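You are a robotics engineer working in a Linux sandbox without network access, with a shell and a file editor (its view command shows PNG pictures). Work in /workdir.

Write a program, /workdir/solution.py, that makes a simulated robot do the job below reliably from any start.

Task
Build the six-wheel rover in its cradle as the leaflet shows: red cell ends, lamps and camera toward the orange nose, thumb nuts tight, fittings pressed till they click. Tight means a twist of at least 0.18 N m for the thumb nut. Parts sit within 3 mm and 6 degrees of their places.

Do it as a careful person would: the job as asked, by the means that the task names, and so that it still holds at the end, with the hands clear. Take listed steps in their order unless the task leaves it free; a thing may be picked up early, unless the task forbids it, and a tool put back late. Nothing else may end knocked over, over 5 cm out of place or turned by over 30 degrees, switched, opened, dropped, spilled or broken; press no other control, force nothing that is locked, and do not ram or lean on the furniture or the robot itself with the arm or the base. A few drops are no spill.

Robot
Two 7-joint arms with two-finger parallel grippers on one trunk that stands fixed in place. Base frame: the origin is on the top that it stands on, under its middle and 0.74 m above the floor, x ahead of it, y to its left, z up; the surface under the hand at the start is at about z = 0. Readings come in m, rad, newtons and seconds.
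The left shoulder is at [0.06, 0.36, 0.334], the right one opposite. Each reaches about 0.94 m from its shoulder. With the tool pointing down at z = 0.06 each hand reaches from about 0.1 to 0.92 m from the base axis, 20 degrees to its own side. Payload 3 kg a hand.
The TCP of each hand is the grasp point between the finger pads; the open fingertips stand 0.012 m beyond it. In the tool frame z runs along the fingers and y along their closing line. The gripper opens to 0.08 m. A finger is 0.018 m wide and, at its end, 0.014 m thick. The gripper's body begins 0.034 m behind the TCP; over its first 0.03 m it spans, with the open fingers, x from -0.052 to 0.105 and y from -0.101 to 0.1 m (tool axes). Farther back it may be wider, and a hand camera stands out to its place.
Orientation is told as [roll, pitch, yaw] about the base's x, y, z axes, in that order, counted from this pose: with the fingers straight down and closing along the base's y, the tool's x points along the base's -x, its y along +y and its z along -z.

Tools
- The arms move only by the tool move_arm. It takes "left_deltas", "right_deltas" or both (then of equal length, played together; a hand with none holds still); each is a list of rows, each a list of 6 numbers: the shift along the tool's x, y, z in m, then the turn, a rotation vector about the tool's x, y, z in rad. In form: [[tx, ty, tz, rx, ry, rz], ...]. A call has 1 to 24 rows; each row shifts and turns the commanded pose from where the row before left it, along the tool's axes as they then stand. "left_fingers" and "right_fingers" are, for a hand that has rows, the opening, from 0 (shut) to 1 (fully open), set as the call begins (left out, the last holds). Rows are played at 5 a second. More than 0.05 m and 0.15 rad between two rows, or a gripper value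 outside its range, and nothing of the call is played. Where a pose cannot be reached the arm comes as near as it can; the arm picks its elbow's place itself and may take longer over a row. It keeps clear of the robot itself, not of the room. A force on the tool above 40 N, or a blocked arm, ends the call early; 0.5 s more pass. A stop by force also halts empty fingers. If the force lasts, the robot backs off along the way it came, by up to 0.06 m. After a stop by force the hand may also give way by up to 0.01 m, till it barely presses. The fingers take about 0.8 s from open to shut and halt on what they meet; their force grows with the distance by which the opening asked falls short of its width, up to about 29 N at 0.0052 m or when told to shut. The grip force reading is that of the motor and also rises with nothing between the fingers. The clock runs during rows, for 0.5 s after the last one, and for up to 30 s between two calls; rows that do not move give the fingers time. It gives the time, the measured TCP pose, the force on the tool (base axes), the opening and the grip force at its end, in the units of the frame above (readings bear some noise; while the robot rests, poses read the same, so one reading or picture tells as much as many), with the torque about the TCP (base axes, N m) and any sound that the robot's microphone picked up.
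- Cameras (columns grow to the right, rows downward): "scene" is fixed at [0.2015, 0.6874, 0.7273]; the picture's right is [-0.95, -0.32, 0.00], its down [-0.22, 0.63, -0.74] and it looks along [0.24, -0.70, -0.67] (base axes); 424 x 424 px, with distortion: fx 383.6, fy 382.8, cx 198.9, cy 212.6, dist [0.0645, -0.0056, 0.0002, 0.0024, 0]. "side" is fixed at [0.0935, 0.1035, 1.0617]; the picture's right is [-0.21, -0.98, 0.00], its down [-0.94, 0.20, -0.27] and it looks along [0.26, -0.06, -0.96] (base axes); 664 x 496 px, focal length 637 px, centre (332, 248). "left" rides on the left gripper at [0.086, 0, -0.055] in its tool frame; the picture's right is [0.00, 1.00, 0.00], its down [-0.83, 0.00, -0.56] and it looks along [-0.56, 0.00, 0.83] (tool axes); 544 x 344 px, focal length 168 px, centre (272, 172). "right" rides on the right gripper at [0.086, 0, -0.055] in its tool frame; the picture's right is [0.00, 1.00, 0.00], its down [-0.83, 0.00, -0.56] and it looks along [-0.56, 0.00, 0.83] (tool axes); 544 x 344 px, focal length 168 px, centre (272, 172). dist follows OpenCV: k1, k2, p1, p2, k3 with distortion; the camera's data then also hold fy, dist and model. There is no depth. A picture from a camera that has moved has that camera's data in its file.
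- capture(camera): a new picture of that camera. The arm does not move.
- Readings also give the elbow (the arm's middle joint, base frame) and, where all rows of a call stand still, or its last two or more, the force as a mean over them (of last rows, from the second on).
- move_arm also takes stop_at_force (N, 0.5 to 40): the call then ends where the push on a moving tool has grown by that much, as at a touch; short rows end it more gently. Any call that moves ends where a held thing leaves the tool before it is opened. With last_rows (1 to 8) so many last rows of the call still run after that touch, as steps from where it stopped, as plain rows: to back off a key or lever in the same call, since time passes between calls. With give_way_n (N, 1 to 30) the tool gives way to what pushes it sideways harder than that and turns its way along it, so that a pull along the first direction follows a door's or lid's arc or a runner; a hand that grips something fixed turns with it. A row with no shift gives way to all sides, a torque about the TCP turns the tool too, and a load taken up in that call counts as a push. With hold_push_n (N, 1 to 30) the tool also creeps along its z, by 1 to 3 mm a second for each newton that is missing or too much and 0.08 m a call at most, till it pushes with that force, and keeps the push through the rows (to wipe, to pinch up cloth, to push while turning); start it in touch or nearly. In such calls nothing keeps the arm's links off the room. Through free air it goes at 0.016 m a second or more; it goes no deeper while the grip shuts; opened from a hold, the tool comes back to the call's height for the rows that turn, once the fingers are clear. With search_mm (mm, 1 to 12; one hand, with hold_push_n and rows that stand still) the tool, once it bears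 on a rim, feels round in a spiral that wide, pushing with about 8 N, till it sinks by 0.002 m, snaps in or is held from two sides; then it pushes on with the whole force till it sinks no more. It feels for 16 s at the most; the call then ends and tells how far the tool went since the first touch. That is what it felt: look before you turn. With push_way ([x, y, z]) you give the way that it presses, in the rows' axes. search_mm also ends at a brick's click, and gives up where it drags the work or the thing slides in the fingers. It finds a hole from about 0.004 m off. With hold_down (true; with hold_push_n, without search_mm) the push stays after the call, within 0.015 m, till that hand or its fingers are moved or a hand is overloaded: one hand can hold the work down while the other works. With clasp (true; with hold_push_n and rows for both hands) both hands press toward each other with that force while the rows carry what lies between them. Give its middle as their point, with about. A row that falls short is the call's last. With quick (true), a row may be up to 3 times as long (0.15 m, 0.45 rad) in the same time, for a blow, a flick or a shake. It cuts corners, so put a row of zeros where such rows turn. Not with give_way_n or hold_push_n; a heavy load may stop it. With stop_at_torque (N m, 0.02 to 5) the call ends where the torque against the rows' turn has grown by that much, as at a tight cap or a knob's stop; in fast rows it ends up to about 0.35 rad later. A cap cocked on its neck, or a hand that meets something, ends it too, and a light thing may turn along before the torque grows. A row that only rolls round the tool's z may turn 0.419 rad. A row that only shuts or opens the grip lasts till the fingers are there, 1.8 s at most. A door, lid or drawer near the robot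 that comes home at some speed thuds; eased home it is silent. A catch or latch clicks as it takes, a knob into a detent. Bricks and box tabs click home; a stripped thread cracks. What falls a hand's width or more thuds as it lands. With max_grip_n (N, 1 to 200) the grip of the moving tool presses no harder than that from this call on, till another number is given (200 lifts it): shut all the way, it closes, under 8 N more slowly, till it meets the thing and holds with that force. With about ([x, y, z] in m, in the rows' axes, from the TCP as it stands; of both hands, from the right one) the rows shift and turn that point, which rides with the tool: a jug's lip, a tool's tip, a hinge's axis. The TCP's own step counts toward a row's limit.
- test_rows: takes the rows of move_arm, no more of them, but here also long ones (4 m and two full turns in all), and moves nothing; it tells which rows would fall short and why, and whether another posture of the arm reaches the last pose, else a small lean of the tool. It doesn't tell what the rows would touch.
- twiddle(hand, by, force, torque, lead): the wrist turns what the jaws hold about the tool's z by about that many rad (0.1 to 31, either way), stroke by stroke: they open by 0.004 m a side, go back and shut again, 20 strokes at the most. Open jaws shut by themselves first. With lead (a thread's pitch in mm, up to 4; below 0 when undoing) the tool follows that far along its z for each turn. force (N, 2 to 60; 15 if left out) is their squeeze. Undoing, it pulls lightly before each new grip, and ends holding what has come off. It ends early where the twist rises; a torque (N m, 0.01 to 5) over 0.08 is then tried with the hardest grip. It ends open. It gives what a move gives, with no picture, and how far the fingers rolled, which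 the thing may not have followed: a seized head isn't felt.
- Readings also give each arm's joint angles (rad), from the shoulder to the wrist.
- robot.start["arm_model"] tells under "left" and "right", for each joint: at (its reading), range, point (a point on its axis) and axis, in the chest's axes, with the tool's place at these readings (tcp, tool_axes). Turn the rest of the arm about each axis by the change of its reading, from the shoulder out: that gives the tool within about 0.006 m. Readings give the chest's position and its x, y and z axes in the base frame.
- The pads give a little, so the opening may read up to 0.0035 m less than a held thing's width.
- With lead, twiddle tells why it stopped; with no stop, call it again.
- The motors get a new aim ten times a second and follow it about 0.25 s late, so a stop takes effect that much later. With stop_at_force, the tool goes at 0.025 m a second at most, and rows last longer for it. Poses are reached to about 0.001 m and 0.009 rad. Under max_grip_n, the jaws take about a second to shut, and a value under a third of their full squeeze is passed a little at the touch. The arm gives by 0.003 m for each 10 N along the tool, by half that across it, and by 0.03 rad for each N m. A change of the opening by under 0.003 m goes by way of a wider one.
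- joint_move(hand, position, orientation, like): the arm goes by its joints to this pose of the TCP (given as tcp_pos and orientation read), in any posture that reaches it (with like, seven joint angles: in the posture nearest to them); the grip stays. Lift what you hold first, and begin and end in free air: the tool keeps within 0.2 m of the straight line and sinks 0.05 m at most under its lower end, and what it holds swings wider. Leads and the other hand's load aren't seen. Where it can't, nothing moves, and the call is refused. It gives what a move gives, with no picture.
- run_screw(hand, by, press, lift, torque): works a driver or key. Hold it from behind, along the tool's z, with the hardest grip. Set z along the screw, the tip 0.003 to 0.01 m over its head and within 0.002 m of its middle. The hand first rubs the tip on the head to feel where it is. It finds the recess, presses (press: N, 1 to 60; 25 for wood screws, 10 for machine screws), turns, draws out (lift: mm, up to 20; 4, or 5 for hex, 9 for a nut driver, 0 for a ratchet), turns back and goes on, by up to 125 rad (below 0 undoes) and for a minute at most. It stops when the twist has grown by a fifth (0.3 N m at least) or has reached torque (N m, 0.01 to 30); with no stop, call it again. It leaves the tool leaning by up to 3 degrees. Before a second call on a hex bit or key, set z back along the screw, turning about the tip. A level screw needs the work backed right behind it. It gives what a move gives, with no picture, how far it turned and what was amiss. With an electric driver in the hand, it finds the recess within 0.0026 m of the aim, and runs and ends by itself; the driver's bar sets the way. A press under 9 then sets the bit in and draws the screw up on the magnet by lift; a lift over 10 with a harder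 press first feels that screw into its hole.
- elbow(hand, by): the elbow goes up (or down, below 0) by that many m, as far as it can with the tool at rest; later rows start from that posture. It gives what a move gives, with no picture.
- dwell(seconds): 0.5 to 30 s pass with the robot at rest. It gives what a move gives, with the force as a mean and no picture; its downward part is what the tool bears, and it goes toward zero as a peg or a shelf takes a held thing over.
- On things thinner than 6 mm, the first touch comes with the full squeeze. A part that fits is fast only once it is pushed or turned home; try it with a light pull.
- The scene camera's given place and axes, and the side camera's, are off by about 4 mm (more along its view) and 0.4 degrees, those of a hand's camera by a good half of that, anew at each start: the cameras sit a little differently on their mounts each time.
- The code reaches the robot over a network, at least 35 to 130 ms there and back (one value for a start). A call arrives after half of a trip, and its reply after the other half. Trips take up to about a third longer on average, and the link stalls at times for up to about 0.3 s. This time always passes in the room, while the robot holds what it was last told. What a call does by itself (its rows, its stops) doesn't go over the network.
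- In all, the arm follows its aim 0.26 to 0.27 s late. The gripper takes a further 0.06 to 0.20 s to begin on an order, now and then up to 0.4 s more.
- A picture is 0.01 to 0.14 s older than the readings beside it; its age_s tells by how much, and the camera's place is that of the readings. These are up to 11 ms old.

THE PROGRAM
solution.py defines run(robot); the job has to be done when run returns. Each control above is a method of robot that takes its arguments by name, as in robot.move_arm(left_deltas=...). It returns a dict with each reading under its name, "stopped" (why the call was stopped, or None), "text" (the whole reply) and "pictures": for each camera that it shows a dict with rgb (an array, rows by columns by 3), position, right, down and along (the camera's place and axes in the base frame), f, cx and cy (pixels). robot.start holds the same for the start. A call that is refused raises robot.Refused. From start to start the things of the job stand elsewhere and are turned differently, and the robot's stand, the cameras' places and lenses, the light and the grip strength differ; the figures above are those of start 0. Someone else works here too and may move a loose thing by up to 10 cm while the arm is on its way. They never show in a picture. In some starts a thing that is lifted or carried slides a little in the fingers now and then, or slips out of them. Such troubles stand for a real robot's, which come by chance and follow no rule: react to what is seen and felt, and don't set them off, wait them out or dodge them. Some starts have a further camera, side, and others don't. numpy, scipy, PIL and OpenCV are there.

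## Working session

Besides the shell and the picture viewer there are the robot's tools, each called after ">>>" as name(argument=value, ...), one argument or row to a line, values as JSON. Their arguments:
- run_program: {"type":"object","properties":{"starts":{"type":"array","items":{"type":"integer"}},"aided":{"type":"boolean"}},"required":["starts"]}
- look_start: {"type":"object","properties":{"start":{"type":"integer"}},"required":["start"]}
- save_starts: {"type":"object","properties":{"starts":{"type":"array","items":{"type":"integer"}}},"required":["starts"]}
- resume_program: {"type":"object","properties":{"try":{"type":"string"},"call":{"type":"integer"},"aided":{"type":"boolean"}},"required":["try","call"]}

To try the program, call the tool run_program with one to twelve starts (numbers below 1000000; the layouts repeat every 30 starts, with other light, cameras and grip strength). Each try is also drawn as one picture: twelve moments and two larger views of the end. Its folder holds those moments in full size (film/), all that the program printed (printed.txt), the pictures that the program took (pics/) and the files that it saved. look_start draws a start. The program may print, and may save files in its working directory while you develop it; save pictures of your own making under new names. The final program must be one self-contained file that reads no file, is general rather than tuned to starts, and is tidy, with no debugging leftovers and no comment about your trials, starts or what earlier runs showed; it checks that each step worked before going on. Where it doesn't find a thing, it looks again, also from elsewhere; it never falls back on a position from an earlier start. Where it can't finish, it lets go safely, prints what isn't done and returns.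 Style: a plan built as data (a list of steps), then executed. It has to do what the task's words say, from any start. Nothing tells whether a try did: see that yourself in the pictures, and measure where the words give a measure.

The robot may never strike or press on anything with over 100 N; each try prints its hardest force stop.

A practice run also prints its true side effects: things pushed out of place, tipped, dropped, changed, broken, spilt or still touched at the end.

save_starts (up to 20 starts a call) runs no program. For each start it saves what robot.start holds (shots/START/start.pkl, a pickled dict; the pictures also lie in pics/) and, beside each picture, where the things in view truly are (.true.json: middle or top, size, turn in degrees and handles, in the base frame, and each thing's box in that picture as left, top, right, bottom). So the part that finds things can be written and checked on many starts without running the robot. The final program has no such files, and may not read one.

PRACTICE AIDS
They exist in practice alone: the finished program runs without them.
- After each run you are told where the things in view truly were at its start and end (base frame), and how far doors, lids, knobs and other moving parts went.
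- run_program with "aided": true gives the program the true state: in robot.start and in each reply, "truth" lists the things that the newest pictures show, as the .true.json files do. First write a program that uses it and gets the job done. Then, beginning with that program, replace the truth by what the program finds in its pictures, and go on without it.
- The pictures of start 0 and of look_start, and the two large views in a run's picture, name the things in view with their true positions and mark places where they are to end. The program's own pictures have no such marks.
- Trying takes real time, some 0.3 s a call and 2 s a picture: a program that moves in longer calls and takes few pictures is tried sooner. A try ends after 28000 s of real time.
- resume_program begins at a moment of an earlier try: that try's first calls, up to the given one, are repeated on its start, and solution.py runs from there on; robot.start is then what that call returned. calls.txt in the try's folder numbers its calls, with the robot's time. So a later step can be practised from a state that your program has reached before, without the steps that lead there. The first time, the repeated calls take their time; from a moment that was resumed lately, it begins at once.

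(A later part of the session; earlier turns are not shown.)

```bash
cd /workdir; cat src/s10_planning.py
```

```text
from s9_scene import *  # SECTION

# ======================================================================================
# Choosing how to hold a part, so that it can be both picked up and built in, if need be
# after it has been put down and taken anew.  Costs are on one scale; infinite is impossible.
# ======================================================================================

PAD_HALF_WIDTH, PAD_BACK, PAD_TIP, RECESS = 9.0, -5.0, 12.0, 2.3
STEEPEST, REGRASP_COST, NUT_PLAY = 62 * DEG, 1.2, 5.0
SLIDE_STEP, SLIDE_STEPS = 3.0, 24
TIPS, TIPPING_COST = (0, 21 * DEG, -21 * DEG), 1.5
PALM = Shape(palm_solids())
PUSHING_TURNS = np.array([pose(r=rot(axis * lean * DEG)) @ tool_pose((0, 0, 0), yaw) for lean, count in ((0, 1), (17, 6), (33, 10), (47, 12))
                          for axis in ring(np.arange(count) * 2 * np.pi / count) for yaw in range(0, 360, 18)])


@dataclass
class Grasps:
    """Tool poses in a part's frame, with the width between the pads and the costs of each."""
    tools: np.ndarray
    widths: np.ndarray
    costs: np.ndarray
    fitting_costs: np.ndarray

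    def __getitem__(self, chosen):
        return Grasps(*(column[chosen] for column in vars(self).values()))

    def with_turns(self, turns):
        """Each of them after each of the turns."""
        repeated = self[np.tile(np.arange(len(self.tools)), len(turns))]
        repeated.tools = (turns[:, None] @ self.tools).reshape(-1, 4, 4)
        return repeated


def squeeze(points):
    """For a part's points in the tool frame: the middle between the shut pads' contacts, the width there and how
    deep in the fingers they bear.  None if they would get no sure hold."""
    x, y, z = points[np.abs(points[:, 0]) < PAD_HALF_WIDTH + 2.5].T

    def under_pad(margin):
        return (np.abs(x) < PAD_HALF_WIDTH + margin) & (z > PAD_BACK - min(margin, 0)) & (z < PAD_TIP + margin)

    sure, possible = under_pad(-2.8), under_pad(1.2)
    if not sure.any() or np.ptp(y[possible]) > min(np.ptp(y[sure]) + 0.5, FULL_OPENING - 4):
        return None
    middle, width = (y[sure].max() + y[sure].min()) / 2, np.ptp(y[sure])
    if np.any((z <= PAD_BACK) & (np.abs(y - middle) > width / 2 + RECESS)):
        return None
    contacts = [np.c_[x, z][under_pad(0) & (side * (y - middle) > width / 2 - 0.3)] for side in BOTH]
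    one, other = (contact.mean(0) for contact in contacts)
    if np.linalg.norm(one - other) > 4:
        return None
    return np.insert((one + other) / 2, 1, middle), width, PAD_TIP - max(contact[:, 1].min() for contact in contacts)


@functools.cache
def grasps_of(kind):
    found = []
    for pinch in kind.pinches:
        first = frame(np.cross(pinch.axis, X if abs(pinch.axis[0]) < 0.9 else Y), pinch.axis)
        for point, angle, back in itertools.product(pinch.points, range(0, 360, 10), (0, 3, 6, 9)):
            tool = pose(point, first @ rot(Y * angle * DEG)) @ pose(-back * Z)
            hold = squeeze(apply(inv(tool), kind.core.cloud(1.5)))
            if hold and np.hypot(hold[0][0], hold[0][2] - back) < 8:
                middle, width, depth = hold
                cost = pinch.cost + 0.7 * max(0, 1 - depth / 12) ** 2 + 0.007 * abs(apply(inv(tool), kind.balance)[0])
                for way in (tool @ pose(middle * Y, rot(half * np.pi * Z)) for half in (0, 1)):
                    if PALM.depth_inside(apply(inv(way), kind.cloud)).max() < -2:
                        found.append((way, width, cost, pinch.fitting_cost))
    return Grasps(*map(np.array, zip(*found)))


def slope_cost(tools):
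    slope = np.arccos(np.clip(-tools[..., 2, 2], -1, 1))
    return np.where(slope < STEEPEST, 0.9 * slope ** 2, np.inf)


def settings(kind, tools, up, tip):
    """For each grasp, the part's pose on the table if it is tipped out of this rest about the pads' line, and
    what that costs: it has to fall back to the rest when it is let go."""
    turns = [up_to_z(up) @ rot(share * tip * tools[:, :3, 1]) for share in (1, 1.4)]
    depth, deeper = (((kind.balance - kind.feet) @ turn[:, 2].T).max(0) for turn in turns)
    falls_back = (deeper > depth) & (np.abs(tools[:, :3, 1] @ up) < 0.1)
    return pose(np.outer(depth - turns[0][:, 2] @ kind.balance, Z), turns[0]), np.where(falls_back, TIPPING_COST, np.inf) if tip else 0 * depth


@functools.cache
def table_costs(kind, tip):
    """For each of a kind's ways to rest, the cost of each grasp on a clear table."""
    grasps, out = grasps_of(kind), []
    turned = grasps.with_turns(kind.turns)
    for up in kind.rests:
        places, costs = settings(kind, turned.tools, up, tip)
        tools = places @ turned.tools
        upward = tools[:, 2, :3]
        lowest = np.minimum((upward @ np.array([(x, 0, PAD_TIP) for x in (-9, 9)]).T).min(1) - np.abs(upward[:, 1]) * (turned.widths / 2 + 20),
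                            (upward @ PALM.corners.reshape(-1, 3).T).min(1) - 3)
        out.append(np.where(tools[:, 2, 3] + lowest > 1.5, costs + slope_cost(tools), np.inf).reshape(len(kind.turns), -1).min(0))
    return np.array(out) + grasps.costs


def slide(part, way, aside):
    """Where a fingertip touches a part when it comes this way, off its middle by a share of its half breadth,
    and the places that the part then passes through."""
    place, across, places = part.place, np.cross(Z, way), []
    points = apply(place, part.kind.cloud) - apply(place, part.kind.balance)
    lane = apply(place, part.kind.balance) @ across + aside * np.abs(points @ across).max()
    inertia, front, touch = 0.6 * (points[:, :2] ** 2).sum(1).mean(), None, None
    for _ in range(SLIDE_STEPS):
        points, centre = apply(place, part.kind.cloud), apply(place, part.kind.balance)
        points = points[np.abs(points @ across - lane) < PAD_HALF_WIDTH]
        if front is None:
            front = (points @ way).min()
            touch = front * way + lane * across + min(centre[2], points[:, 2].min() + 10) * Z
        front += SLIDE_STEP
        depths = (front - points @ way).clip(0)
        if not depths.any():
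            break
        arm = np.cross(Z, np.average(points, 0, depths) - centre)
        shift = np.linalg.solve(np.eye(3) + np.outer(arm, arm) / inertia, depths.max() * way)
        place = pose(shift) @ turns_about(centre, rot(Z * (arm @ shift) / inertia)) @ place
        places.append(place)
    return touch, np.array(places)


@dataclass
class Choice:
    """A pose of a hand about a part."""
    cost: float
    hand: Hand
    tool: np.ndarray
    joints: np.ndarray
    width: float
    place: np.ndarray           # of the part
    stroke: np.ndarray = None   # of a push


class Planner:
    """Plans the handling of parts of one kind for a step, or with no step just to get them out of the way."""

    def __init__(self, mover, scene, kind, step=None):
        self.mover, self.scene, self.kind, self.step = mover, scene, kind, step
        self.grasps, self.random = grasps_of(kind), np.random.default_rng(0)
        taking, putting = table_costs(kind, 0), np.min([table_costs(kind, tip) for tip in TIPS], 0)
        anywhere = self.grasps.fitting_costs + 1.5 * slope_cost(self.grasps.tools)
        at_seat = dict.fromkeys(mover.hands, anywhere) if step is None else self.seat_costs()
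        self.seat_is_free, via_table = np.isfinite(list(at_seat.values())).any(), np.inf
        for _ in range(4):
            self.rest_costs = (taking + np.minimum(np.min(list(at_seat.values()), 0), via_table)).min(1)
            via_table = REGRASP_COST + (putting + self.rest_costs[:, None]).min(0)
        self.onward = {hand: np.minimum(costs, via_table) for hand, costs in at_seat.items()}

    def arm_costs(self, hand, room, tools):
        """The posture costs of many poses; those that are nearly alike share one."""
        spare = self.mover.spare_room(hand, inv(hand.base) @ tools).clip(-1, 30)
        keys = np.c_[tools[:, :3, 1:3].reshape(-1, 6) * 5, tools[:, :3, 3] / 60, np.floor(spare / 8)].round()
        _, first, which = np.unique(keys, axis=0, return_index=True, return_inverse=True)
        return self.mover.posture_cost(hand, room, tools[first])[0][which.ravel()]

    def fitting_costs(self, room, tools, widths):
        """The hand's costs at the seat.  About a nut it has to stand straight and be free to turn."""
        cost = 1.5 * slope_cost(tools)
        if self.kind.fastening != 'screw':
            upright = np.isfinite(cost)
            cost[upright] += room.hand_cost(tools[upright], widths[upright])
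            return cost
        cost[-tools[:, 2, 2] < np.cos(4 * DEG)] = np.inf
        for k in np.nonzero(np.isfinite(cost))[0]:
            strokes = tools[k] @ pose(0.7 * -Z, rot(np.outer(np.arange(12), Z) * np.pi / 6))
            cost[k] += room.hand_cost(strokes, np.full(12, widths[k] + 2 * NUT_PLAY)).max()
        return cost

    def seat_costs(self):
        room, turns = self.scene.room(*self.scene.on_seat(self.step)), self.kind.turns
        grasps = self.grasps.with_turns(turns)
        tools, cost = self.scene.seat(self.step) @ grasps.tools, grasps.fitting_costs.copy()
        fit = np.isfinite(cost)
        cost[fit] += self.fitting_costs(room, tools[fit], grasps.widths[fit])
        fit, by_hand = np.isfinite(cost), {hand: cost.copy() for hand in self.mover.hands}
        for hand, total in by_hand.items():
            total[fit] += self.arm_costs(hand, room, tools[fit])
        return {hand: total.reshape(len(turns), -1).min(0) for hand, total in by_hand.items()}

    def cheapest(self, room, tools, widths, places, bounds, hand_cost=None, stroke=None):
        """The best choice among the poses; bounds holds, for each hand, what each costs before hand and arm are tried.

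        With a stroke, the arm has to follow that too."""
        least, best = np.min(list(bounds.values()), 0), None
        order = np.argsort(least)[:np.isfinite(least).sum()]
        for batch in np.array_split(order, len(order) // 250 + 1):
            if not len(batch) or (best and least[batch[0]] > best.cost - 0.1):
                break
            cramped = (hand_cost or room.hand_cost)(tools[batch], widths[batch])
            for hand, bound in bounds.items():
                total = bound[batch] + cramped
                free = np.nonzero(total < (best.cost if best else np.inf))[0]
                if stroke is not None:
                    total[free] += 0.5 * self.arm_costs(hand, room, shifted(tools[batch[free]], stroke))
                few = free[np.argsort(total[free] + self.arm_costs(hand, room, tools[batch[free]]))[:6]]
                cost, joints = self.mover.posture_cost(hand, room, tools[batch[few]])
                for c, k, q in zip(cost + total[few], batch[few], joints):
                    if c < (best.cost if best else np.inf):
                        best = Choice(c, hand, tools[k], q, widths[k], places[k], stroke)
        return best

    def pick(self, place, room):
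        """The best way to pick up a part that lies there, or None."""
        turns = self.kind.turns
        grasps = self.grasps.with_turns(turns)
        tools, places = place @ grasps.tools, np.repeat(place @ turns, len(self.grasps.tools), 0)
        costs = slope_cost(tools) + grasps.costs
        for miss in self.mover.misses:
            apart, across = tools[:, :3, 3] - miss[:3, 3], np.cross(tools[:, :3, 1], miss[:3, 1])
            costs += 0.5 * np.exp(-((apart / 25) ** 2 + (across / 0.35) ** 2).sum(1))
        bounds = {hand: costs + np.tile(onward, len(turns)) + 0.03 * (hand in self.mover.parked) for hand, onward in self.onward.items()}
        return self.cheapest(room, tools, grasps.widths, places, bounds)

    def fitting(self, hand):
        """The best way to bring what the hand holds to the seat, or None."""
        room, places = self.scene.room(), self.scene.seat(self.step) @ self.kind.turns
        tools = places @ inv(hand.held)
        held_as = self.grasps.tools[:, :3] - inv(hand.held)[:3]
        nearest = np.argmin(np.linalg.norm(held_as[..., 3], axis=1) / 8 + np.linalg.norm(held_as[..., :3], axis=(1, 2)))
        bounds = {hand: self.grasps.fitting_costs[nearest] + 0.03 * gap(hand.pose, tools)[1]}
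        return self.cheapest(room, tools, np.full(len(tools), hand.width), places, bounds, functools.partial(self.fitting_costs, room))

    def clear_spots(self, near, away_from):
        """Level places on the table and the mat with the most room round them, and a cost for each."""
        heights = self.scene.room().tight.heights[::3, ::3]
        level = ndimage.maximum_filter(heights, 3) - ndimage.minimum_filter(heights, 3) < 1
        flat, free = (3 * ndimage.distance_transform_edt(mask) for mask in (level & (heights < 13), heights < 20))
        xs, ys = (np.arange(n) * 3 + corner for n, corner in zip(heights.shape, Relief.CORNER))
        points = np.stack(np.broadcast_arrays(xs[:, None], ys, heights - 0.8), -1)
        cost = (1 - (free - self.kind.radius) / 70).clip(0) + np.linalg.norm(points[..., :2] - near[:2], axis=-1) / 1500
        cost[(flat < min(0.85 * self.kind.radius, 60)) | (np.abs(points[..., 0]) > 400) | (np.abs(points[..., 1] - 10) > 230)] = np.inf
        for point in away_from:
            cost[np.linalg.norm(points[..., :2] - point[:2], axis=-1) < 130 + self.kind.radius] = np.inf
        cost[(np.abs(points[..., 0]) < 190) & (np.abs(points[..., 1]) < 125 + self.kind.radius)] += 3
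        spots = []
        while len(spots) < 10 and np.isfinite(cost.min()):
            best = np.unravel_index(cost.argmin(), cost.shape)
            spots.append((points[best], 0.4 * cost[best]))
            cost[np.linalg.norm(points[..., :2] - points[best][:2], axis=-1) < 55] = np.inf
        return spots

    def put_down(self, hand, away_from=()):
        """The best way to put down what the hand holds, so that it can be taken anew, or None."""
        kind, room, best = self.kind, self.scene.room(), None
        yaws = pose(r=rot(np.outer(np.arange(12) * np.pi / 6, Z)))[:, None]
        ups = [*kind.rests, -hand.held[2, :3]]      # if it can be brought to no rest, it is set down as it hangs
        options = [[settings(kind, kind.turns @ inv(hand.held), up, tip) for up in ups] for tip in TIPS]
        ways = np.array([[yaws @ places @ kind.turns for places, _ in row] for row in options])
        ways[..., :2, 3] -= (ways[..., :3, :3] @ kind.middle + ways[..., :3, 3])[..., :2]
        efforts = slope_cost(ways @ inv(hand.held)) + np.array([[cost for _, cost in row] for row in options])[:, :, None]
        efforts[:, -1] += 25
        costs = efforts + np.r_[self.rest_costs.clip(0, 12), 0][:, None, None]
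        possible = np.isfinite(costs)
        ways, settled, efforts, costs = ways[possible], np.broadcast_to(ways[0], ways.shape)[possible], efforts[possible], costs[possible]
        for k, (spot, cramped) in enumerate(self.clear_spots(hand.pose[:3, 3], away_from) * 2 if possible.any() else ()):
            places, whims = shifted(ways, spot), self.random.random(possible.shape[1:3] + (1,))
            bounds = costs + 0.04 * k * np.broadcast_to(whims, possible.shape)[possible]
            bounds[room.easy.clearance(places, kind.feet) < -3.5] = np.inf
            choice = self.cheapest(room, places @ inv(hand.held), np.full(len(ways), hand.width), places, {hand: bounds})
            if choice:
                way = gap(choice.place, places)[1].argmin()
                again = self.pick(shifted(settled[way], spot), room)
                choice.cost += efforts[way] - bounds[way] + cramped + (again.cost if again else 20)
                best = min(choice, best or choice, key=lambda c: c.cost)
            if best and best.cost < costs.min() + 0.3 + 0.05 * k:
                break
        return best

    def blockers(self, part):
        """The loose parts that stand in the way of the best hold that the part would offer without them."""
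        others = [other for other in self.scene.loose() if other is not part]
        choice = self.pick(part.place, self.scene.room(part, *others))
        if choice is None:
            return []
        points = np.r_[finger_points(choice.width, choice.width + 5), PALM_POINTS]
        way = choice.tool @ pose(-np.outer((0, 22, 45), Z))
        return [other for other in others if np.linalg.norm(other.middle - part.middle) < 150 + other.kind.radius
                and Relief().with_bodies([other]).grown(2, 1).clearance(way, points).min() < 0]

    def shove(self, part, hands):
        """The best way to push a part to where it can be picked up, or toward that; or None.

        One of the hands does so with its shut fingers, or the only one with what it holds."""
        room, ground, options = self.scene.room(part), self.scene.ground(part), []
        for way, aside in itertools.product(ring(np.arange(16) * np.pi / 8), (0, 0.55, -0.55)):
            touch, turning = slide(part, way, aside)
            guided = pose(np.outer(np.arange(1, SLIDE_STEPS + 1), SLIDE_STEP * way)) @ part.place
            free, free_if_guided = (np.cumprod(ground.clearance(t, self.kind.feet) > -1.5).sum() for t in (turning, guided))
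            places, free = (guided, free_if_guided) if free < min(5, len(turning), free_if_guided) else (turning, free)
            for steps in sorted({min(free, share * len(places) // 3) for share in (1, 2, 3)}) if free > 4 else ():
                choice = self.pusher(hands, room, part, touch, way * steps * SLIDE_STEP)
                if choice is None:
                    break
                choice.place = ground.lowered(places[steps - 1][None], self.kind.feet)[0]
                choice.cost += 0.6 * gap(part.place, choice.place)[1] + 0.1 * abs((choice.place - part.place)[2, 3])
                options.append(choice)
        options, cleared = sorted(options, key=lambda option: option.cost)[:40], self.scene.room(*self.scene.loose())
        for option in options:
            now = self.pick(option.place, room)
            later, gain = now or self.pick(option.place, cleared), self.remoteness(part.place) - self.remoteness(option.place)
            option.cost += now.cost if now else 8 + later.cost if later else 25 - gain / 20 if gain > 10 else np.inf
        return min((option for option in options if np.isfinite(option.cost)), key=lambda option: option.cost, default=None)

    def remoteness(self, place):
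        """How far a part lies from the middle of the mat, and how near to the foot of an arm or to the leaflet."""
        middle = apply(place, self.kind.middle)
        to_foot = min(np.linalg.norm((middle - apply(hand.base, hand.arm.points[0]))[:2]) for hand in self.mover.hands)
        to_leaflet = np.hypot(max(0, abs(middle[0]) - LEAFLET_HALF_WIDTH), max(0, LEAFLET_FOOT - middle[1]))
        return np.linalg.norm(middle) + 2 * max(0, 220 - to_foot) + 2 * max(0, 90 - to_leaflet)

    def pusher(self, hands, room, part, touch, stroke):
        """The best pose of a hand just behind a point of the part, for pushing it by the stroke; or None."""
        def along_stroke(relief, tools, points):
            return np.min([relief.clearance(shifted(tools, share * stroke), points) for share in np.linspace(0, 1, 8)], 0)

        def cramped(tools, _):
            free = np.arange(len(tools))
            for relief, chosen in ((room.easy, PALM_POINTS[::13]), (room.easy, PALM_POINTS), (room.tight, points)):
                free = free[along_stroke(relief, tools[free], chosen) > 0]
            return np.where(np.isin(np.arange(len(tools)), free), 0, np.inf)

        way, top = unit(stroke), apply(part.place, self.kind.cloud)[:, 2].max()
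        points = hands[0].points(palm=False) if hands[0].load else finger_points(0, 0)
        turns = pose(r=rot(Z * np.arctan2(way[1], way[0]))) @ PUSHING_TURNS
        turned = apply(turns, points)
        lowest = turned[..., 2].min(1)
        front = np.where(turned[..., 2] - lowest[:, None] < top - touch[2] + 2, turned @ way, -np.inf).max(1)
        tips = turned[..., :2].mean(1, where=turned[..., 2:] < lowest[:, None, None] + 4)
        tools = pose(touch - np.c_[tips, lowest + 3] - (front - tips @ way[:2] + 3)[:, None] * way) @ turns
        raised = (1.2 - along_stroke(room.tight, tools, points[points[:, 2] > points[:, 2].max() - 17])).clip(0)
        costs = np.where(touch[2] - 3 + raised < min(top - 4, touch[2] + 5), slope_cost(tools) + 0.05 * raised, np.inf)
        tools = shifted(tools, np.outer(raised, Z))
        return self.cheapest(room, tools, np.zeros(len(tools)), tools, dict.fromkeys(hands, costs), cramped, stroke)
```

```bash
cd /workdir; cat src/s11_handling.py src/s12_job.py
```

```text
from s10_planning import *  # SECTION

# ======================================================================================
# Handling the parts.
# ======================================================================================

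HOVER, TOUCH, PUSH = 45.0, 5.0, 20.0    # mm before a grasp; N at a touch and to push a part home
SEEN_IN, FELT_IN = 2.0, 4.2             # mm over its seat, at most, for a part that is in
FEELING_STEP = 2.5                      # mm a row
TIGHT, NUT_PITCH, NUT_RUN_IN = 0.25, 1.25, 8.5      # N m; mm a turn; mm over its seat once it is on the stud


class Handler:
    """Picks parts up, puts them down and builds them in."""

    def __init__(self, mover, scene):
        self.mover, self.scene = mover, scene
        self.balked = False     # the last try to put a part down ended too high

    def withdraw(self, hand, part):
        """Draws the open fingers off the part."""
        hand.move(self.way_off(hand, part, hand.pose), stop_at_force=GUARD)

    def lift(self, hand, by):
        if not hand.move([self.mover.above(hand, hand.pose, by)], stop_at_force=2 * GUARD):
            raise Trouble(f'the {hand.name} hand was stopped: {hand.stopped}')

    def let_go(self, hand):
        """Opens the fingers as far as there is room, and draws them back."""
        hand.set_fingers(hand.width + 2 * self.scene.room().play(hand.pose, hand.width))
        self.withdraw(hand, hand.release())

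    def way_off(self, hand, part, tool):
        """Two poses: back along the fingers till they are clear of the part, and from there straight up."""
        backs, points = np.array([22, 33, 45, 60, 75, 90]), hand.points()
        poses = tool @ pose(-np.outer(backs, Z))
        free = max(1, np.cumprod(self.scene.room(part).tight.clearance(poses, points) > -0.5).sum())
        clear = Relief().with_bodies([part]).grown(2, 2).clearance(poses[:free], points) > 0
        last = clear.argmax() if clear.any() else free - 1
        return [poses[last], self.mover.above(hand, poses[last], max(HOVER - backs[last], 1))]

    def take(self, part, choice):
        hand = choice.hand
        hand.set_fingers(choice.width + 2 * self.scene.room(part).play(choice.tool, choice.width))
        back, hover = self.way_off(hand, part, choice.tool)
        self.mover.travel(hand, hover, choice.joints)
        view = hand.look()
        belief = stiffness_at(inv(part.place) @ pose(part.middle), (2, 2, 0.1), (0.3, 0.3, 4))
        place, support = fit_edges(part, [view], [self.scene.cover(view, part)], belief, (5, 4, 3, 2, 1.5))
        shift, turn = part.kind.apart(part.place, place)
        if support < 0.3 or shift > 5 or turn > 0.15 or self.scene.sight(view).belies(part):
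            raise Trouble(f'the {part.kind.name} is no longer where it was')
        (back, tool), part.place = place @ inv(part.place) @ [back, choice.tool], place
        opening = hand.opening
        arrived = hand.move([back, tool], stop_at_force=TOUCH) or gap(hand.pose, tool)[0] < 2
        if arrived:
            hand.set_fingers(0)
        if not arrived or not hand.grips(choice.width):
            trouble = f'shut to {hand.opening:.0f} mm on' if arrived else 'did not get down to'
            self.mover.misses.append(tool)
            if 'out of reach' in hand.text:
                self.mover.barred.append((hand, tool))
            hand.set_fingers(opening)
            hand.move([back, hover], stop_at_force=GUARD)
            raise Trouble(f'the fingers {trouble} the {part.kind.name}')
        along_pads = twist(untwist(inv(hand.pose) @ tool) * (1, 0, 1, 0, 1, 0))
        hand.load, hand.held, hand.width = part, along_pads @ inv(choice.tool) @ choice.place, choice.width

    def measure_hold(self, hand, view):
        """The pose of the load in the tool's frame; if it has slid or swung in the fingers, the hand learns of it."""
        def fitted(start, shift, turn, reaches):
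            belief = stiffness_at(inv(start) @ pose(r=frame(down, Y)), shift, turn)
            place, support = fit_edges(Body(hand.load.shape, view.tool @ start), [view], [np.zeros(view.free.shape)], belief, reaches)
            return inv(view.tool) @ place, support

        def merit(fit):
            shift, turn = gap(inv(fit[0]), inv(hand.held))
            return (fit[1] - 0.1 - min(0.008 * shift + 0.4 * turn, 0.22)) * (fit[1] > 0.55)

        down = unit(-view.tool[2, :3] * (1, 0, 1))
        held, support = fitted(hand.held, (0.5, 0.15, 0.25), (0.4, 1, 0.4), (3, 2, 1.5, 1.5))
        swings = [pose(r=rot(Y * side * angle * DEG)) for side in BOTH for angle in range(8, 17 if support > 0.55 else 97, 8)]
        slips = [pose(way * down) for way in range(-6, 20, 3)] + swings
        slid = max((fitted(slip @ hand.held, (0.8, 0.2, 2), (0.6, 4, 0.6), (4, 3, 2, 1.5, 1.5)) for slip in slips), key=merit)
        if merit(slid) > support:
            hand.held = held = slid[0]
        return held

    def put_down(self, hand, choice):
        self.mover.travel(hand, self.mover.above(hand, choice.tool, 20), choice.joints)
        tool = choice.place @ inv(self.measure_hold(hand, hand.look()))
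        hand.move([shifted(tool, 12 * Z), shifted(tool, -5 * Z)], stop_at_force=3)
        self.balked = hand.pose[2, 3] - tool[2, 3] > 6 and not hand.slipped and not self.balked
        if self.balked:
            self.mover.barred.append((hand, tool))
            self.lift(hand, 25)
            raise Trouble(f'something is in the way where the {hand.load.kind.name} was to be put down')
        self.let_go(hand)

    def shove(self, part, choice):
        hand = choice.hand
        if not hand.load:
            hand.set_fingers(0)
        self.mover.travel(hand, self.mover.above(hand, choice.tool, 30), choice.joints)
        if hand.move([choice.tool, shifted(choice.tool, choice.stroke)], stop_at_force=TOUCH):
            part.place = choice.place
        else:
            self.mover.barred.append((hand, choice.tool))
        hand.move([shifted(hand.pose, -2 * unit(choice.stroke))])
        self.lift(hand, 30)

    def offer(self, hand, step, choice):
        """Brings the load close over its seat, and returns the tool's pose for having it in."""
        turn, views = inv(self.scene.seat(step)) @ choice.place, []
        clear = 2.5 - min(self.scene.room().easy.clearance(choice.place[None], step.kind.cloud)[0], -11.5)
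        self.mover.travel(hand, shifted(choice.tool, (clear + 25) * Z), choice.joints)
        for height in (clear, clear - 1, clear - 2):
            views.append(hand.look())
            hand_held = self.measure_hold(hand, views[-1])
            self.scene.measure_rover(step, views[-2:])
            tool = self.scene.seat(step) @ turn @ inv(hand_held)
            if not hand.grips(hand.width) or np.any(np.array(gap(tool, choice.tool)) > (14, 0.35)):
                raise Trouble(f'the {step.kind.name} has slid in the fingers')
            aside = np.linalg.norm((hand.pose @ hand_held - self.scene.seat(step))[:2, 3])
            if len(views) > 1 and aside < 1.5:
                break
            self.mover.glide(hand, [shifted(tool, height * Z)], stop_at_force=GUARD)
        return tool

    def insert(self, hand, step, tool):
        """Lowers the load, feeling for its holes if need be.  Returns whether it went in."""
        def height():
            return hand.pose[2, 3] - tool[2, 3]

        def is_in():
            return hand.clicks > clicks or height() < (NUT_RUN_IN if fastening == 'screw' else FELT_IN)

        clicks, fastening, caught_at = hand.clicks, step.kind.fastening, np.inf
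        hand.move([shifted(tool, (height() - 2) * Z), shifted(tool, -4 * Z)], step=FEELING_STEP, stop_at_force=1.4 * TOUCH)
        if height() < -3 and not hand.stopped and hand.clicks == clicks:
            return False
        while not is_in() and not hand.slipped and height() < caught_at - 5:
            caught_at = height()
            hand.push_down(PUSH if fastening == 'click' else PUSH / 2, search_mm=4)
        if fastening == 'click' and hand.clicks == clicks and is_in() and not hand.slipped:
            hand.push_down(PUSH)
        if hand.slipped:
            raise Trouble(f'the {step.kind.name} left the fingers')
        return is_in()

    def tighten(self, hand, tool):
        """Runs the nut that the hand holds down its stud.  Returns whether it got tight at its seat."""
        tight = False
        for _ in range(4):
            hand.twiddle(by=31, force=30, torque=TIGHT, lead=NUT_PITCH)
            tight = 'rose to the torque' in hand.text
            if tight or 'on nothing' in hand.text:
                break
        self.withdraw(hand, hand.release())
        return tight

    def build_in(self, hand, step, planner):
        """Takes the load to its seat and makes it fast there."""
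        for _ in range(3):
            choice = planner.fitting(hand)
            if choice is None:
                raise Trouble(f'the {step.kind.name} cannot be brought to its seat in this hold')
            if self.make_fast(hand, step, self.offer(hand, step, choice)):
                return
        raise Trouble(f'the {step.kind.name} does not go in')

    def make_fast(self, hand, step, tool, again=False):
        """Pushes or screws the load home and lets go of it, or else lifts it off.  Returns whether it went in.

        What is pushed home again may have clicked the first time."""
        part, clicks = hand.load, hand.clicks
        if not self.insert(hand, step, tool):
            self.lift(hand, 20)
            return False
        if part.kind.fastening == 'screw':
            part.fast = self.tighten(hand, tool)
        else:
            self.let_go(hand)
            part.fast = part.kind.fastening == 'set' or hand.clicks + again > clicks
        if part.fast and self.scene.height_in_seat(part, step, [hand.look()], [0], 0.4) < SEEN_IN:
            part.place, part.step = self.scene.seat(step), step
        return True
from s11_handling import *  # SECTION

# ======================================================================================
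# The job.
# ======================================================================================

ROUNDS_PER_STEP, NEIGHBOURHOOD = 20, 125.0
FIRST_IDEA = pose((300, 0, 0), rot(-90 * DEG * Z))  # of the cradle in the base frame: as near as it may stand


class Job:
    def __init__(self, robot):
        self.hands = [Hand(robot, name) for name in ('left', 'right')]
        for hand in self.hands:
            hand.base = inv(FIRST_IDEA)
        self.scene = Scene(self.hands)
        self.mover = Mover(robot, self.hands, self.scene)
        self.lookout, self.handler = Lookout(self.mover, self.scene), Handler(self.mover, self.scene)

    def planner(self, kind, step=None):
        return Planner(self.mover, self.scene, kind, step)

    def not_done(self):
        return [step for step in PLAN if all(part.step is not step for part in self.scene.parts)]

    def begin(self):
        """Draws the hands back from the wall and its shelf, and looks round."""
        for hand in self.hands:
            x, _, z = hand.reported[:3, 3]
            back = shifted(hand.reported, min(450 - x, 0) * X)
            hand.move([hand.base @ back, hand.base @ shifted(back, max(340 - z, 0) * Z)], opening=FULL_OPENING)
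        self.lookout.survey()

    def unload(self, away_from=()):
        """Puts down what the hands hold, and looks for what they have lost."""
        for hand in self.hands:
            if hand.load and not hand.slipped and hand.opening > 1:
                self.handler.measure_hold(hand, hand.look())
                choice = self.planner(hand.load.kind).put_down(hand, away_from)
                if choice is None:
                    raise Trouble(f'there is nowhere to put the {hand.load.kind.name} down')
                self.handler.put_down(hand, choice)
            elif hand.load:
                self.scene.lose(hand.release())
                self.handler.lift(hand, 30)
                self.lookout.search_round(hand.pose[:3, 3])

    def fetch(self, part, planner, waiting=()):
        """Picks the part up and returns the hand that has it, or else makes room for that."""
        if not self.lookout.inspect(part):
            raise Trouble(f'the {part.kind.name} is not where it was')
        choice = planner.pick(part.place, self.scene.room(part))
        if choice is None:
            return self.make_room(part, planner, (*waiting, part))
        self.handler.take(part, choice)
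        part.fast = False
        self.handler.lift(choice.hand, 25)
        self.handler.measure_hold(choice.hand, choice.hand.look())
        return choice.hand

    def make_room(self, part, planner, waiting):
        """Takes away what is in the way of the part, or pushes the part into the open: where no finger gets, with the mast."""
        others = sorted((other for other in self.scene.loose() if other not in waiting and len(waiting) < 3),
                        key=lambda other: np.linalg.norm(other.middle - part.middle))
        blockers, mast = [other for other in planner.blockers(part) if other in others], [other for other in others if other.kind is MAST]
        choice = None if blockers else planner.shove(part, self.hands)
        if choice is None:
            for other in blockers or [other for other in others if np.linalg.norm(other.middle - part.middle) < NEIGHBOURHOOD]:
                return self.move_aside(other, waiting)
        if choice is None and mast:
            hand = self.fetch(mast[0], self.planner(MAST), waiting)
            if hand is None:
                return
            choice = planner.shove(part, [hand])
        if choice is None:
            raise Trouble(f'the {part.kind.name} cannot be got at')
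        self.handler.shove(part, choice)

    def move_aside(self, part, waiting=()):
        if self.fetch(part, self.planner(part.kind), waiting):
            self.unload([other.middle for other in waiting])

    def in_the_way(self, step, planner):
        """A loose part that lies on or under the step's seat, keeps the hands from that, or could not be picked up once it is taken."""
        built, on_seat = Body(step.kind.shape, self.scene.seat(step)), self.scene.on_seat(step)
        distances = {part: np.linalg.norm((part.middle - built.place[:3, 3])[:2]) for part in self.scene.loose()}
        near = [part for part, distance in distances.items() if distance < 170]
        if not planner.seat_is_free:
            return min(near, key=lambda part: distances[part] - 4 * part.middle[2], default=None)
        shadow = Relief().with_bodies([built]).grown(2, 0)
        for part in near:
            if part.kind is not step.kind:
                covered = part in on_seat or shadow.clearance(part.place[None], part.kind.cloud)[0] < -10
                if covered or not self.planner(part.kind).pick(part.place, self.scene.room(part, added=[built])):
                    return part

    def secure(self, part, step, planner):
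        """Finishes the step with a part that already stands in line with the seat.  Returns whether it does."""
        views = [self.lookout.close_look(part, [])]
        views.append(self.lookout.close_look(part, views))
        self.scene.measure_rover(step, views)
        height, seat = self.scene.height_in_seat(part, step, views, (0, 4, 8), 0.5), self.scene.seat(step)
        if height < SEEN_IN and part.fast:
            part.place, part.step = seat, step
        elif np.isfinite(height):
            part.place = shifted(seat, height * Z)
            choice = planner.pick(part.place, self.scene.room(part))
            if choice is None:
                raise Trouble(f'the {part.kind.name} cannot be got at in its seat')
            self.handler.take(part, choice)
            self.handler.make_fast(choice.hand, step, shifted(choice.hand.pose, -height * Z), again=True)
        return np.isfinite(height)

    def advance(self, step):
        """Does the step, or the next thing that it needs."""
        self.unload()
        if all(part.kind is not step.kind for part in self.scene.loose()):
            self.lookout.search_table()
        parts = [part for part in self.scene.loose() if part.kind is step.kind]
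        if not parts:
            raise Trouble(f'no {step.kind.name} is to be seen')
        planner, on_seat = self.planner(step.kind, step), self.scene.on_seat(step)
        obstacle = self.in_the_way(step, planner)
        if obstacle:
            return self.move_aside(obstacle)
        if on_seat and self.secure(on_seat[0], step, planner):
            return
        parts = on_seat or parts
        picks = [planner.pick(part.place, self.scene.room(part)) for part in parts]
        hand = self.fetch(parts[np.argmin([pick.cost if pick else np.inf for pick in picks])], planner)
        if hand and planner.fitting(hand):
            self.handler.build_in(hand, step, planner)
        elif hand:
            choice = planner.put_down(hand)
            if choice:
                self.handler.put_down(hand, choice)

    def build(self):
        """Carries out the plan.  If a step drags on, and at the end, the rover is checked, and what has come off is built in again."""
        rounds = dict.fromkeys(PLAN, 0)
        while self.not_done():
            step = self.not_done()[0]
            rounds[step] += 1
            if rounds[step] > ROUNDS_PER_STEP:
                raise Trouble(f'{step} does not succeed')
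            with noting_trouble(f'In {step}:'):
                self.advance(step)
            if step not in self.not_done():
                print(f'Done: {step}.')
            if not self.not_done() or rounds[step] % 7 == 0:
                with noting_trouble():
                    self.lookout.take_stock()

    def finish(self):
        """Leaves the hands empty and clear of all."""
        for _ in range(3):
            with noting_trouble():
                self.unload()
        for hand in self.hands * 2:
            with noting_trouble():
                self.mover.park(hand)
        for step in self.not_done():
            print(f'Not done: {step}.')


def run(robot):
    job = Job(robot)
    try:
        job.begin()
        job.build()
    except SETBACKS as trouble:
        print(f'Giving up: {trouble}.')
    job.finish()
```

```bash
cd /workdir; cat src/s7_kinds.py
```

```text
from s6_motion import *  # SECTION

# ======================================================================================
# The parts, and the leaflet's steps.
# ======================================================================================

# How each colour shows beside a mat of (120, 120, 120), and how much its brightness, strength and hue vary.
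PALETTE = {
    'grey': ((120, 120, 120), 0.19, 0.028, 0.013),
    'table': ((198, 165, 121), 0.18, 0.04, 0.013),
    'wood': ((198, 160, 109), 0.25, 0.06, 0.015),
    'teal': ((62, 96, 98), 0.27, 0.11, 0.025),
    'orange': ((197, 102, 62), 0.35, 0.15, 0.035),
    'cream': ((225, 208, 178), 0.27, 0.027, 0.012),
    'white': ((198, 191, 181), 0.28, 0.035, 0.012),
    'black': ((45, 44, 43), 0.36, 0.06, 0.025),
    'blue': ((62, 96, 148), 0.28, 0.12, 0.03),
    'navy': ((68, 74, 104), 0.3, 0.12, 0.025),
    'yellow': ((179, 134, 53), 0.4, 0.18, 0.035),
    'red': ((190, 63, 57), 0.3, 0.2, 0.04),
    'green': ((95, 147, 75), 0.3, 0.1, 0.045),
    'mint': ((104, 117, 107), 0.33, 0.035, 0.04),
}
COLOURS = list(PALETTE)
DIRECTIONS = sphere_points(200)
CUBE_TURNS = Rotation.create_group('O').as_matrix()


def colour_numbers(solids):
    """Each solid's place in the palette; the one after the last stands for any colour."""
    return np.array([COLOURS.index(s.colour) if s.colour in PALETTE else len(COLOURS) for s in solids], np.uint8)


def up_to_z(up):
    """A rotation that turns this direction of a thing straight up."""
    return frame(up, Y if abs(unit(up)[1]) < 0.9 else X).T


def turns_about(point, rotations):
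    return pose(point - rotations @ point, rotations)


@dataclass
class Pinch:
    """A way to hold a part: the line along which the fingers close, through each of some points."""
    axis: np.ndarray
    points: list
    cost: float = 0.0
    fitting_cost: float = 0.0   # what comes on top if the part is to be pushed home in this hold


@dataclass(eq=False)
class Kind:
    name: str
    solids: list
    rests: list                 # what may point up when it lies on a table; the usual way first
    pinches: list
    symmetry: tuple = (Z, 1)    # it is the same after any of so many turns about this axis
    fastening: str = 'click'
    rarity: float = 0.05        # how much better the pictures have to match before it is taken to have tumbled
    axle: np.ndarray = None     # a point on the line along y about which most of it is round
    balance: tuple = None       # its centre of mass, if that is not its middle
    bearing: int = None         # only so many of its solids are hard; the others, its lenses, yield

    def __post_init__(self):
        self.shape, self.core, self.rests = Shape(self.solids), Shape(self.solids[:self.bearing]), unit(self.rests)
        self.cloud = self.core.cloud(4)
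        self.middle = (self.cloud.min(0) + self.cloud.max(0)).round(1) / 2
        self.radius = np.linalg.norm(self.cloud - self.middle, axis=1).max()
        outermost = self.cloud[np.unique((self.cloud @ DIRECTIONS.T).argmax(0))]
        self.feet = np.r_[outermost, self.cloud[::np.clip(len(self.cloud) // 120, 1, 5)]]
        self.balance = self.middle if self.balance is None else np.array(self.balance, float)
        axis, count = self.symmetry
        self.turns = turns_about(self.middle, rot(np.arange(count)[:, None] * axis * 2 * np.pi / count))
        self.look_alikes = turns_about(self.middle, CUBE_TURNS)
        if self.axle is not None:
            self.look_alikes = np.r_[self.look_alikes, turns_about(self.axle, rot(np.arange(1, 16)[:, None] * Y * np.pi / 8))]

    def samples(self):
        """Points on its surface, their colours, and the area that each shows in each of DIRECTIONS."""
        points, normals, areas, owners = self.shape.surface(1.5 + self.radius / 50)
        pick = np.searchsorted(np.cumsum(areas), (np.arange(260) + 0.5) / 260 * areas.sum())
        points, normals = points[pick], normals[pick]
        shown = (DIRECTIONS @ normals.T).clip(0) * areas.sum() / 260
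        for row, direction in zip(shown, DIRECTIONS):
            row *= self.shape.cast(points + 0.3 * normals, np.tile(direction, (260, 1)))[1] < 0
        return points.astype(np.float32), colour_numbers(self.solids)[owners[pick]], shown.astype(np.float32)

    def shares(self):
        """How much of it shows in each colour."""
        _, colours, shown = self.samples
        areas = np.bincount(colours, shown[DIRECTIONS @ self.rests[0] > -0.2].sum(0), len(COLOURS) + 1)[:-1]
        return areas / areas.sum()

    def marker(self):
        """The middle of what shows in a colour of its own."""
        points, colours, _ = self.samples
        return points[colours < len(COLOURS)].mean(0)

    def flips(self):
        """Turns after which it has much the same outline, though it is not the same."""
        found = [pose()]
        for turn in turns_about(self.balance, CUBE_TURNS):
            alike = np.mean(self.shape.depth_inside(apply(turn, self.samples[0])) > -2) > 0.87
            if alike and all(self.apart(other, turn)[1] > 0.5 for other in found):
                found.append(turn)
        return found[1:]

    def oddness(self, poses):
        return self.rarity * (poses[..., 2, :3] @ self.rests[0] < 0.75)

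    def apart(self, a, b):
        """Distance of the middles, and the least angle, between two poses of it."""
        axis, count = self.symmetry
        shift = np.linalg.norm(a[:3, :3] @ self.middle + a[:3, 3] - b[:3, :3] @ self.middle - b[:3, 3])
        if count > 2:
            return shift, np.arccos(np.clip((a[:3, :3] @ axis) @ (b[:3, :3] @ axis), -1, 1))
        return shift, gap(a @ self.turns, b)[1].min()


@dataclass(eq=False)
class Part(Body):
    kind: Kind = None
    merit: float = 0.0      # how well the pictures bore it out
    fast: bool = False      # it has clicked, been tightened or been set down in its seat
    step: 'Step' = None     # by which it has been built in

    @property
    def middle(self):
        return apply(self.place, self.kind.middle)


def wheel_kind(colour):
    rolls = np.arange(8) * np.pi / 4
    upright = np.c_[np.sin(rolls), np.zeros(8), np.cos(rolls)]
    leaning = [(0, 0.497, 0.868), (0, 0.47, -0.883), (0.932, 0.363, 0), (-0.932, 0.363, 0)]
    tread = [(28 * x, 26, 11.3 + 28 * z) for x, _, z in upright]
    pinches = [Pinch(X, [(0, 0, 14), (0, -6, 14), (0, -11, 14), (0, 4, 14)]), Pinch(Y, tread, 0.1, 0.3), Pinch(Z, [(0, -2, 12), (10, -2, 12), (-10, -2, 12)], 0.1, np.inf)]
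    pinches += [Pinch(axis, [(0, 26, 11.3)], 0.25, 0.4) for axis in upright[:4]]
    return Kind(f'{colour} wheel', wheel_solids(colour), [*upright, *leaning, -Y, Y], pinches, rarity=0, axle=11.3 * Z, balance=(0, 24, 11.3))


SIDES = [Z, X, -X, -Z, Y, -Y]
CELL = Kind('cell', cell_solids(), [Z], [Pinch(Y, [(0, 0, 9), (6, 0, 9), (-6, 0, 9)]), Pinch(Y, [(20, 0, 9), (-20, 0, 9)], 0.3, np.inf),
                                         Pinch(X, [(0, 0, 9), (0, 0, 13)], 0.4, np.inf)], (X, 24), rarity=0)
BLUE_WHEEL, YELLOW_WHEEL = wheel_kind('blue'), wheel_kind('yellow')
BUMPER = Kind('bumper', bumper_solids(), SIDES[:4], [Pinch(X, [(0, 0, 9), (0, 0, 13)]), Pinch(Y, [(0, 0, 9), (0, 0, 13)], 0.05),
                                                     Pinch(X, [(0, 17, 9), (0, -17, 9), (0, 17, 13), (0, -17, 13)], 0.2, np.inf),
                                                     Pinch(Y, [(4, 0, 12), (-4, 0, 12), (4, 0, 4), (-4, 0, 4)], 0.3, np.inf),
                                                     Pinch(Z, [(0, 0, 8)], 0.2, np.inf)], (Z, 2))
LAMP_BAR = Kind('lamp bar', lamp_solids(), SIDES[:4], [Pinch(Y, [(0, 0, 10), (0, 0, 14)]), Pinch(X, [(0, 0, 10), (0, 8.5, 10), (0, -8.5, 10)], 0.3),
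                                                       Pinch(Y, [(4, 0, 13), (-4, 0, 13)], 0.3, np.inf), Pinch(Z, [(0, 0, 9)], 0.2, np.inf)], bearing=1)
DECK = Kind('deck', deck_solids(), [Z], [Pinch(Y, [(0, 0, 18)]), Pinch(X, [(0, 0, 18)], 0.1)], fastening='set', balance=(0, 0, 6))
NUT = Kind('thumb nut', nut_solids(), [Z, X, -Z], [Pinch(Y, [(0, 0, 9), (0, 0, 11.3), (0, 0, 6.5)])], (Z, 24), fastening='screw', balance=(0, 0, 8))
CANISTER = Kind('canister', canister_solids(), [Z, X, -Z], [Pinch(Y, [(0, 0, 25), (0, 0, 17)])], (Z, 24), fastening='set')
PANEL = Kind('solar panel', panel_solids(), [Z, -Z], [Pinch(Y, [(0, 0, 16.5)]), Pinch(Y, [(22, 0, 16.5), (-22, 0, 16.5)], 0.3, np.inf),
                                                      Pinch(X, [(0, 0, 16.5)], 0.6)], (Z, 2))
MAST = Kind('mast', mast_solids(), [Z, X, -X, Y, -Y], [Pinch(axis, [(0, 0, 54), (0, 0, 44), (0, 0, 30)]) for axis in (X, Y)], (Z, 2))
WHIP = Kind('whip', whip_solids(), [Z, X], [Pinch(Y, [(0, 0, 11)]), Pinch(Y, [(0, 0, 60)], 0.3, 0.3)], (Z, 24), balance=(0, 0, 15))
DISH = Kind('dish', dish_solids(), [Z, (0.946, 0, 0.326), (0.42, 0, -0.91)], [Pinch(Y, [(0, 0, 33)]), Pinch(Y, [(0, 0, 11)], 0.1)], (Z, 24))
CAMERA = Kind('camera', camera_solids(), SIDES, [Pinch(Y, [(0, 0, 12)]), Pinch(X, [(0, 0, 12)], 0.3),
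                                                 Pinch(Z, [(0, 0, 11)], 0.2, np.inf)], bearing=1)

# The box's contents, in the order in which they are looked for: large and plain things first.
CONTENTS = ([DECK] + [BLUE_WHEEL] * 3 + [YELLOW_WHEEL] * 3 + [CELL] * 2
            + [PANEL, CAMERA, NUT, NUT, DISH, LAMP_BAR, MAST, BUMPER, CANISTER, WHIP])


@dataclass(eq=False)
class Step:
    """A part of this kind goes to its seat on the chassis, or on a part that is built in before it."""
    leaflet: int
    kind: Kind
    at: tuple
    on: Kind = None
    turn: float = 0.0

    @property
    def seat(self):
        return pose(self.at, rot(Z * self.turn * DEG))

    def __str__(self):
        return f'step {self.leaflet}, {self.kind.name} at x = {self.at[0]:.0f} mm'


PLAN = [
    Step(2, CELL, (40, 0, PLATE_TOP + 4)),
    Step(2, CELL, (-40, 0, PLATE_TOP + 4)),
    *(Step(3, BLUE_WHEEL, (x, 36, PLATE_TOP)) for x in (70, -70, 0)),
    *(Step(4, YELLOW_WHEEL, (x, -36, PLATE_TOP), turn=180) for x in (70, -70, 0)),
    Step(5, BUMPER, (-128, 0, BLOCK_TOP)),
    Step(5, LAMP_BAR, (128, 0, BLOCK_TOP)),
    Step(6, DECK, (0, 0, DECK_FOOT)),
    Step(7, NUT, (96, 0, 4), on=DECK),
    Step(7, NUT, (-96, 0, 4), on=DECK),
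    Step(8, CANISTER, (60, -27, 4), on=DECK),
    Step(8, PANEL, (0, 0, 25.7), on=DECK),
    Step(9, DISH, (-64, 29.5, 4), on=DECK),
    Step(9, WHIP, (-64, -30, 4), on=DECK),
    Step(9, MAST, (62, 28, 4), on=DECK),
    Step(10, CAMERA, (0, 0, 81), on=MAST),
]
```

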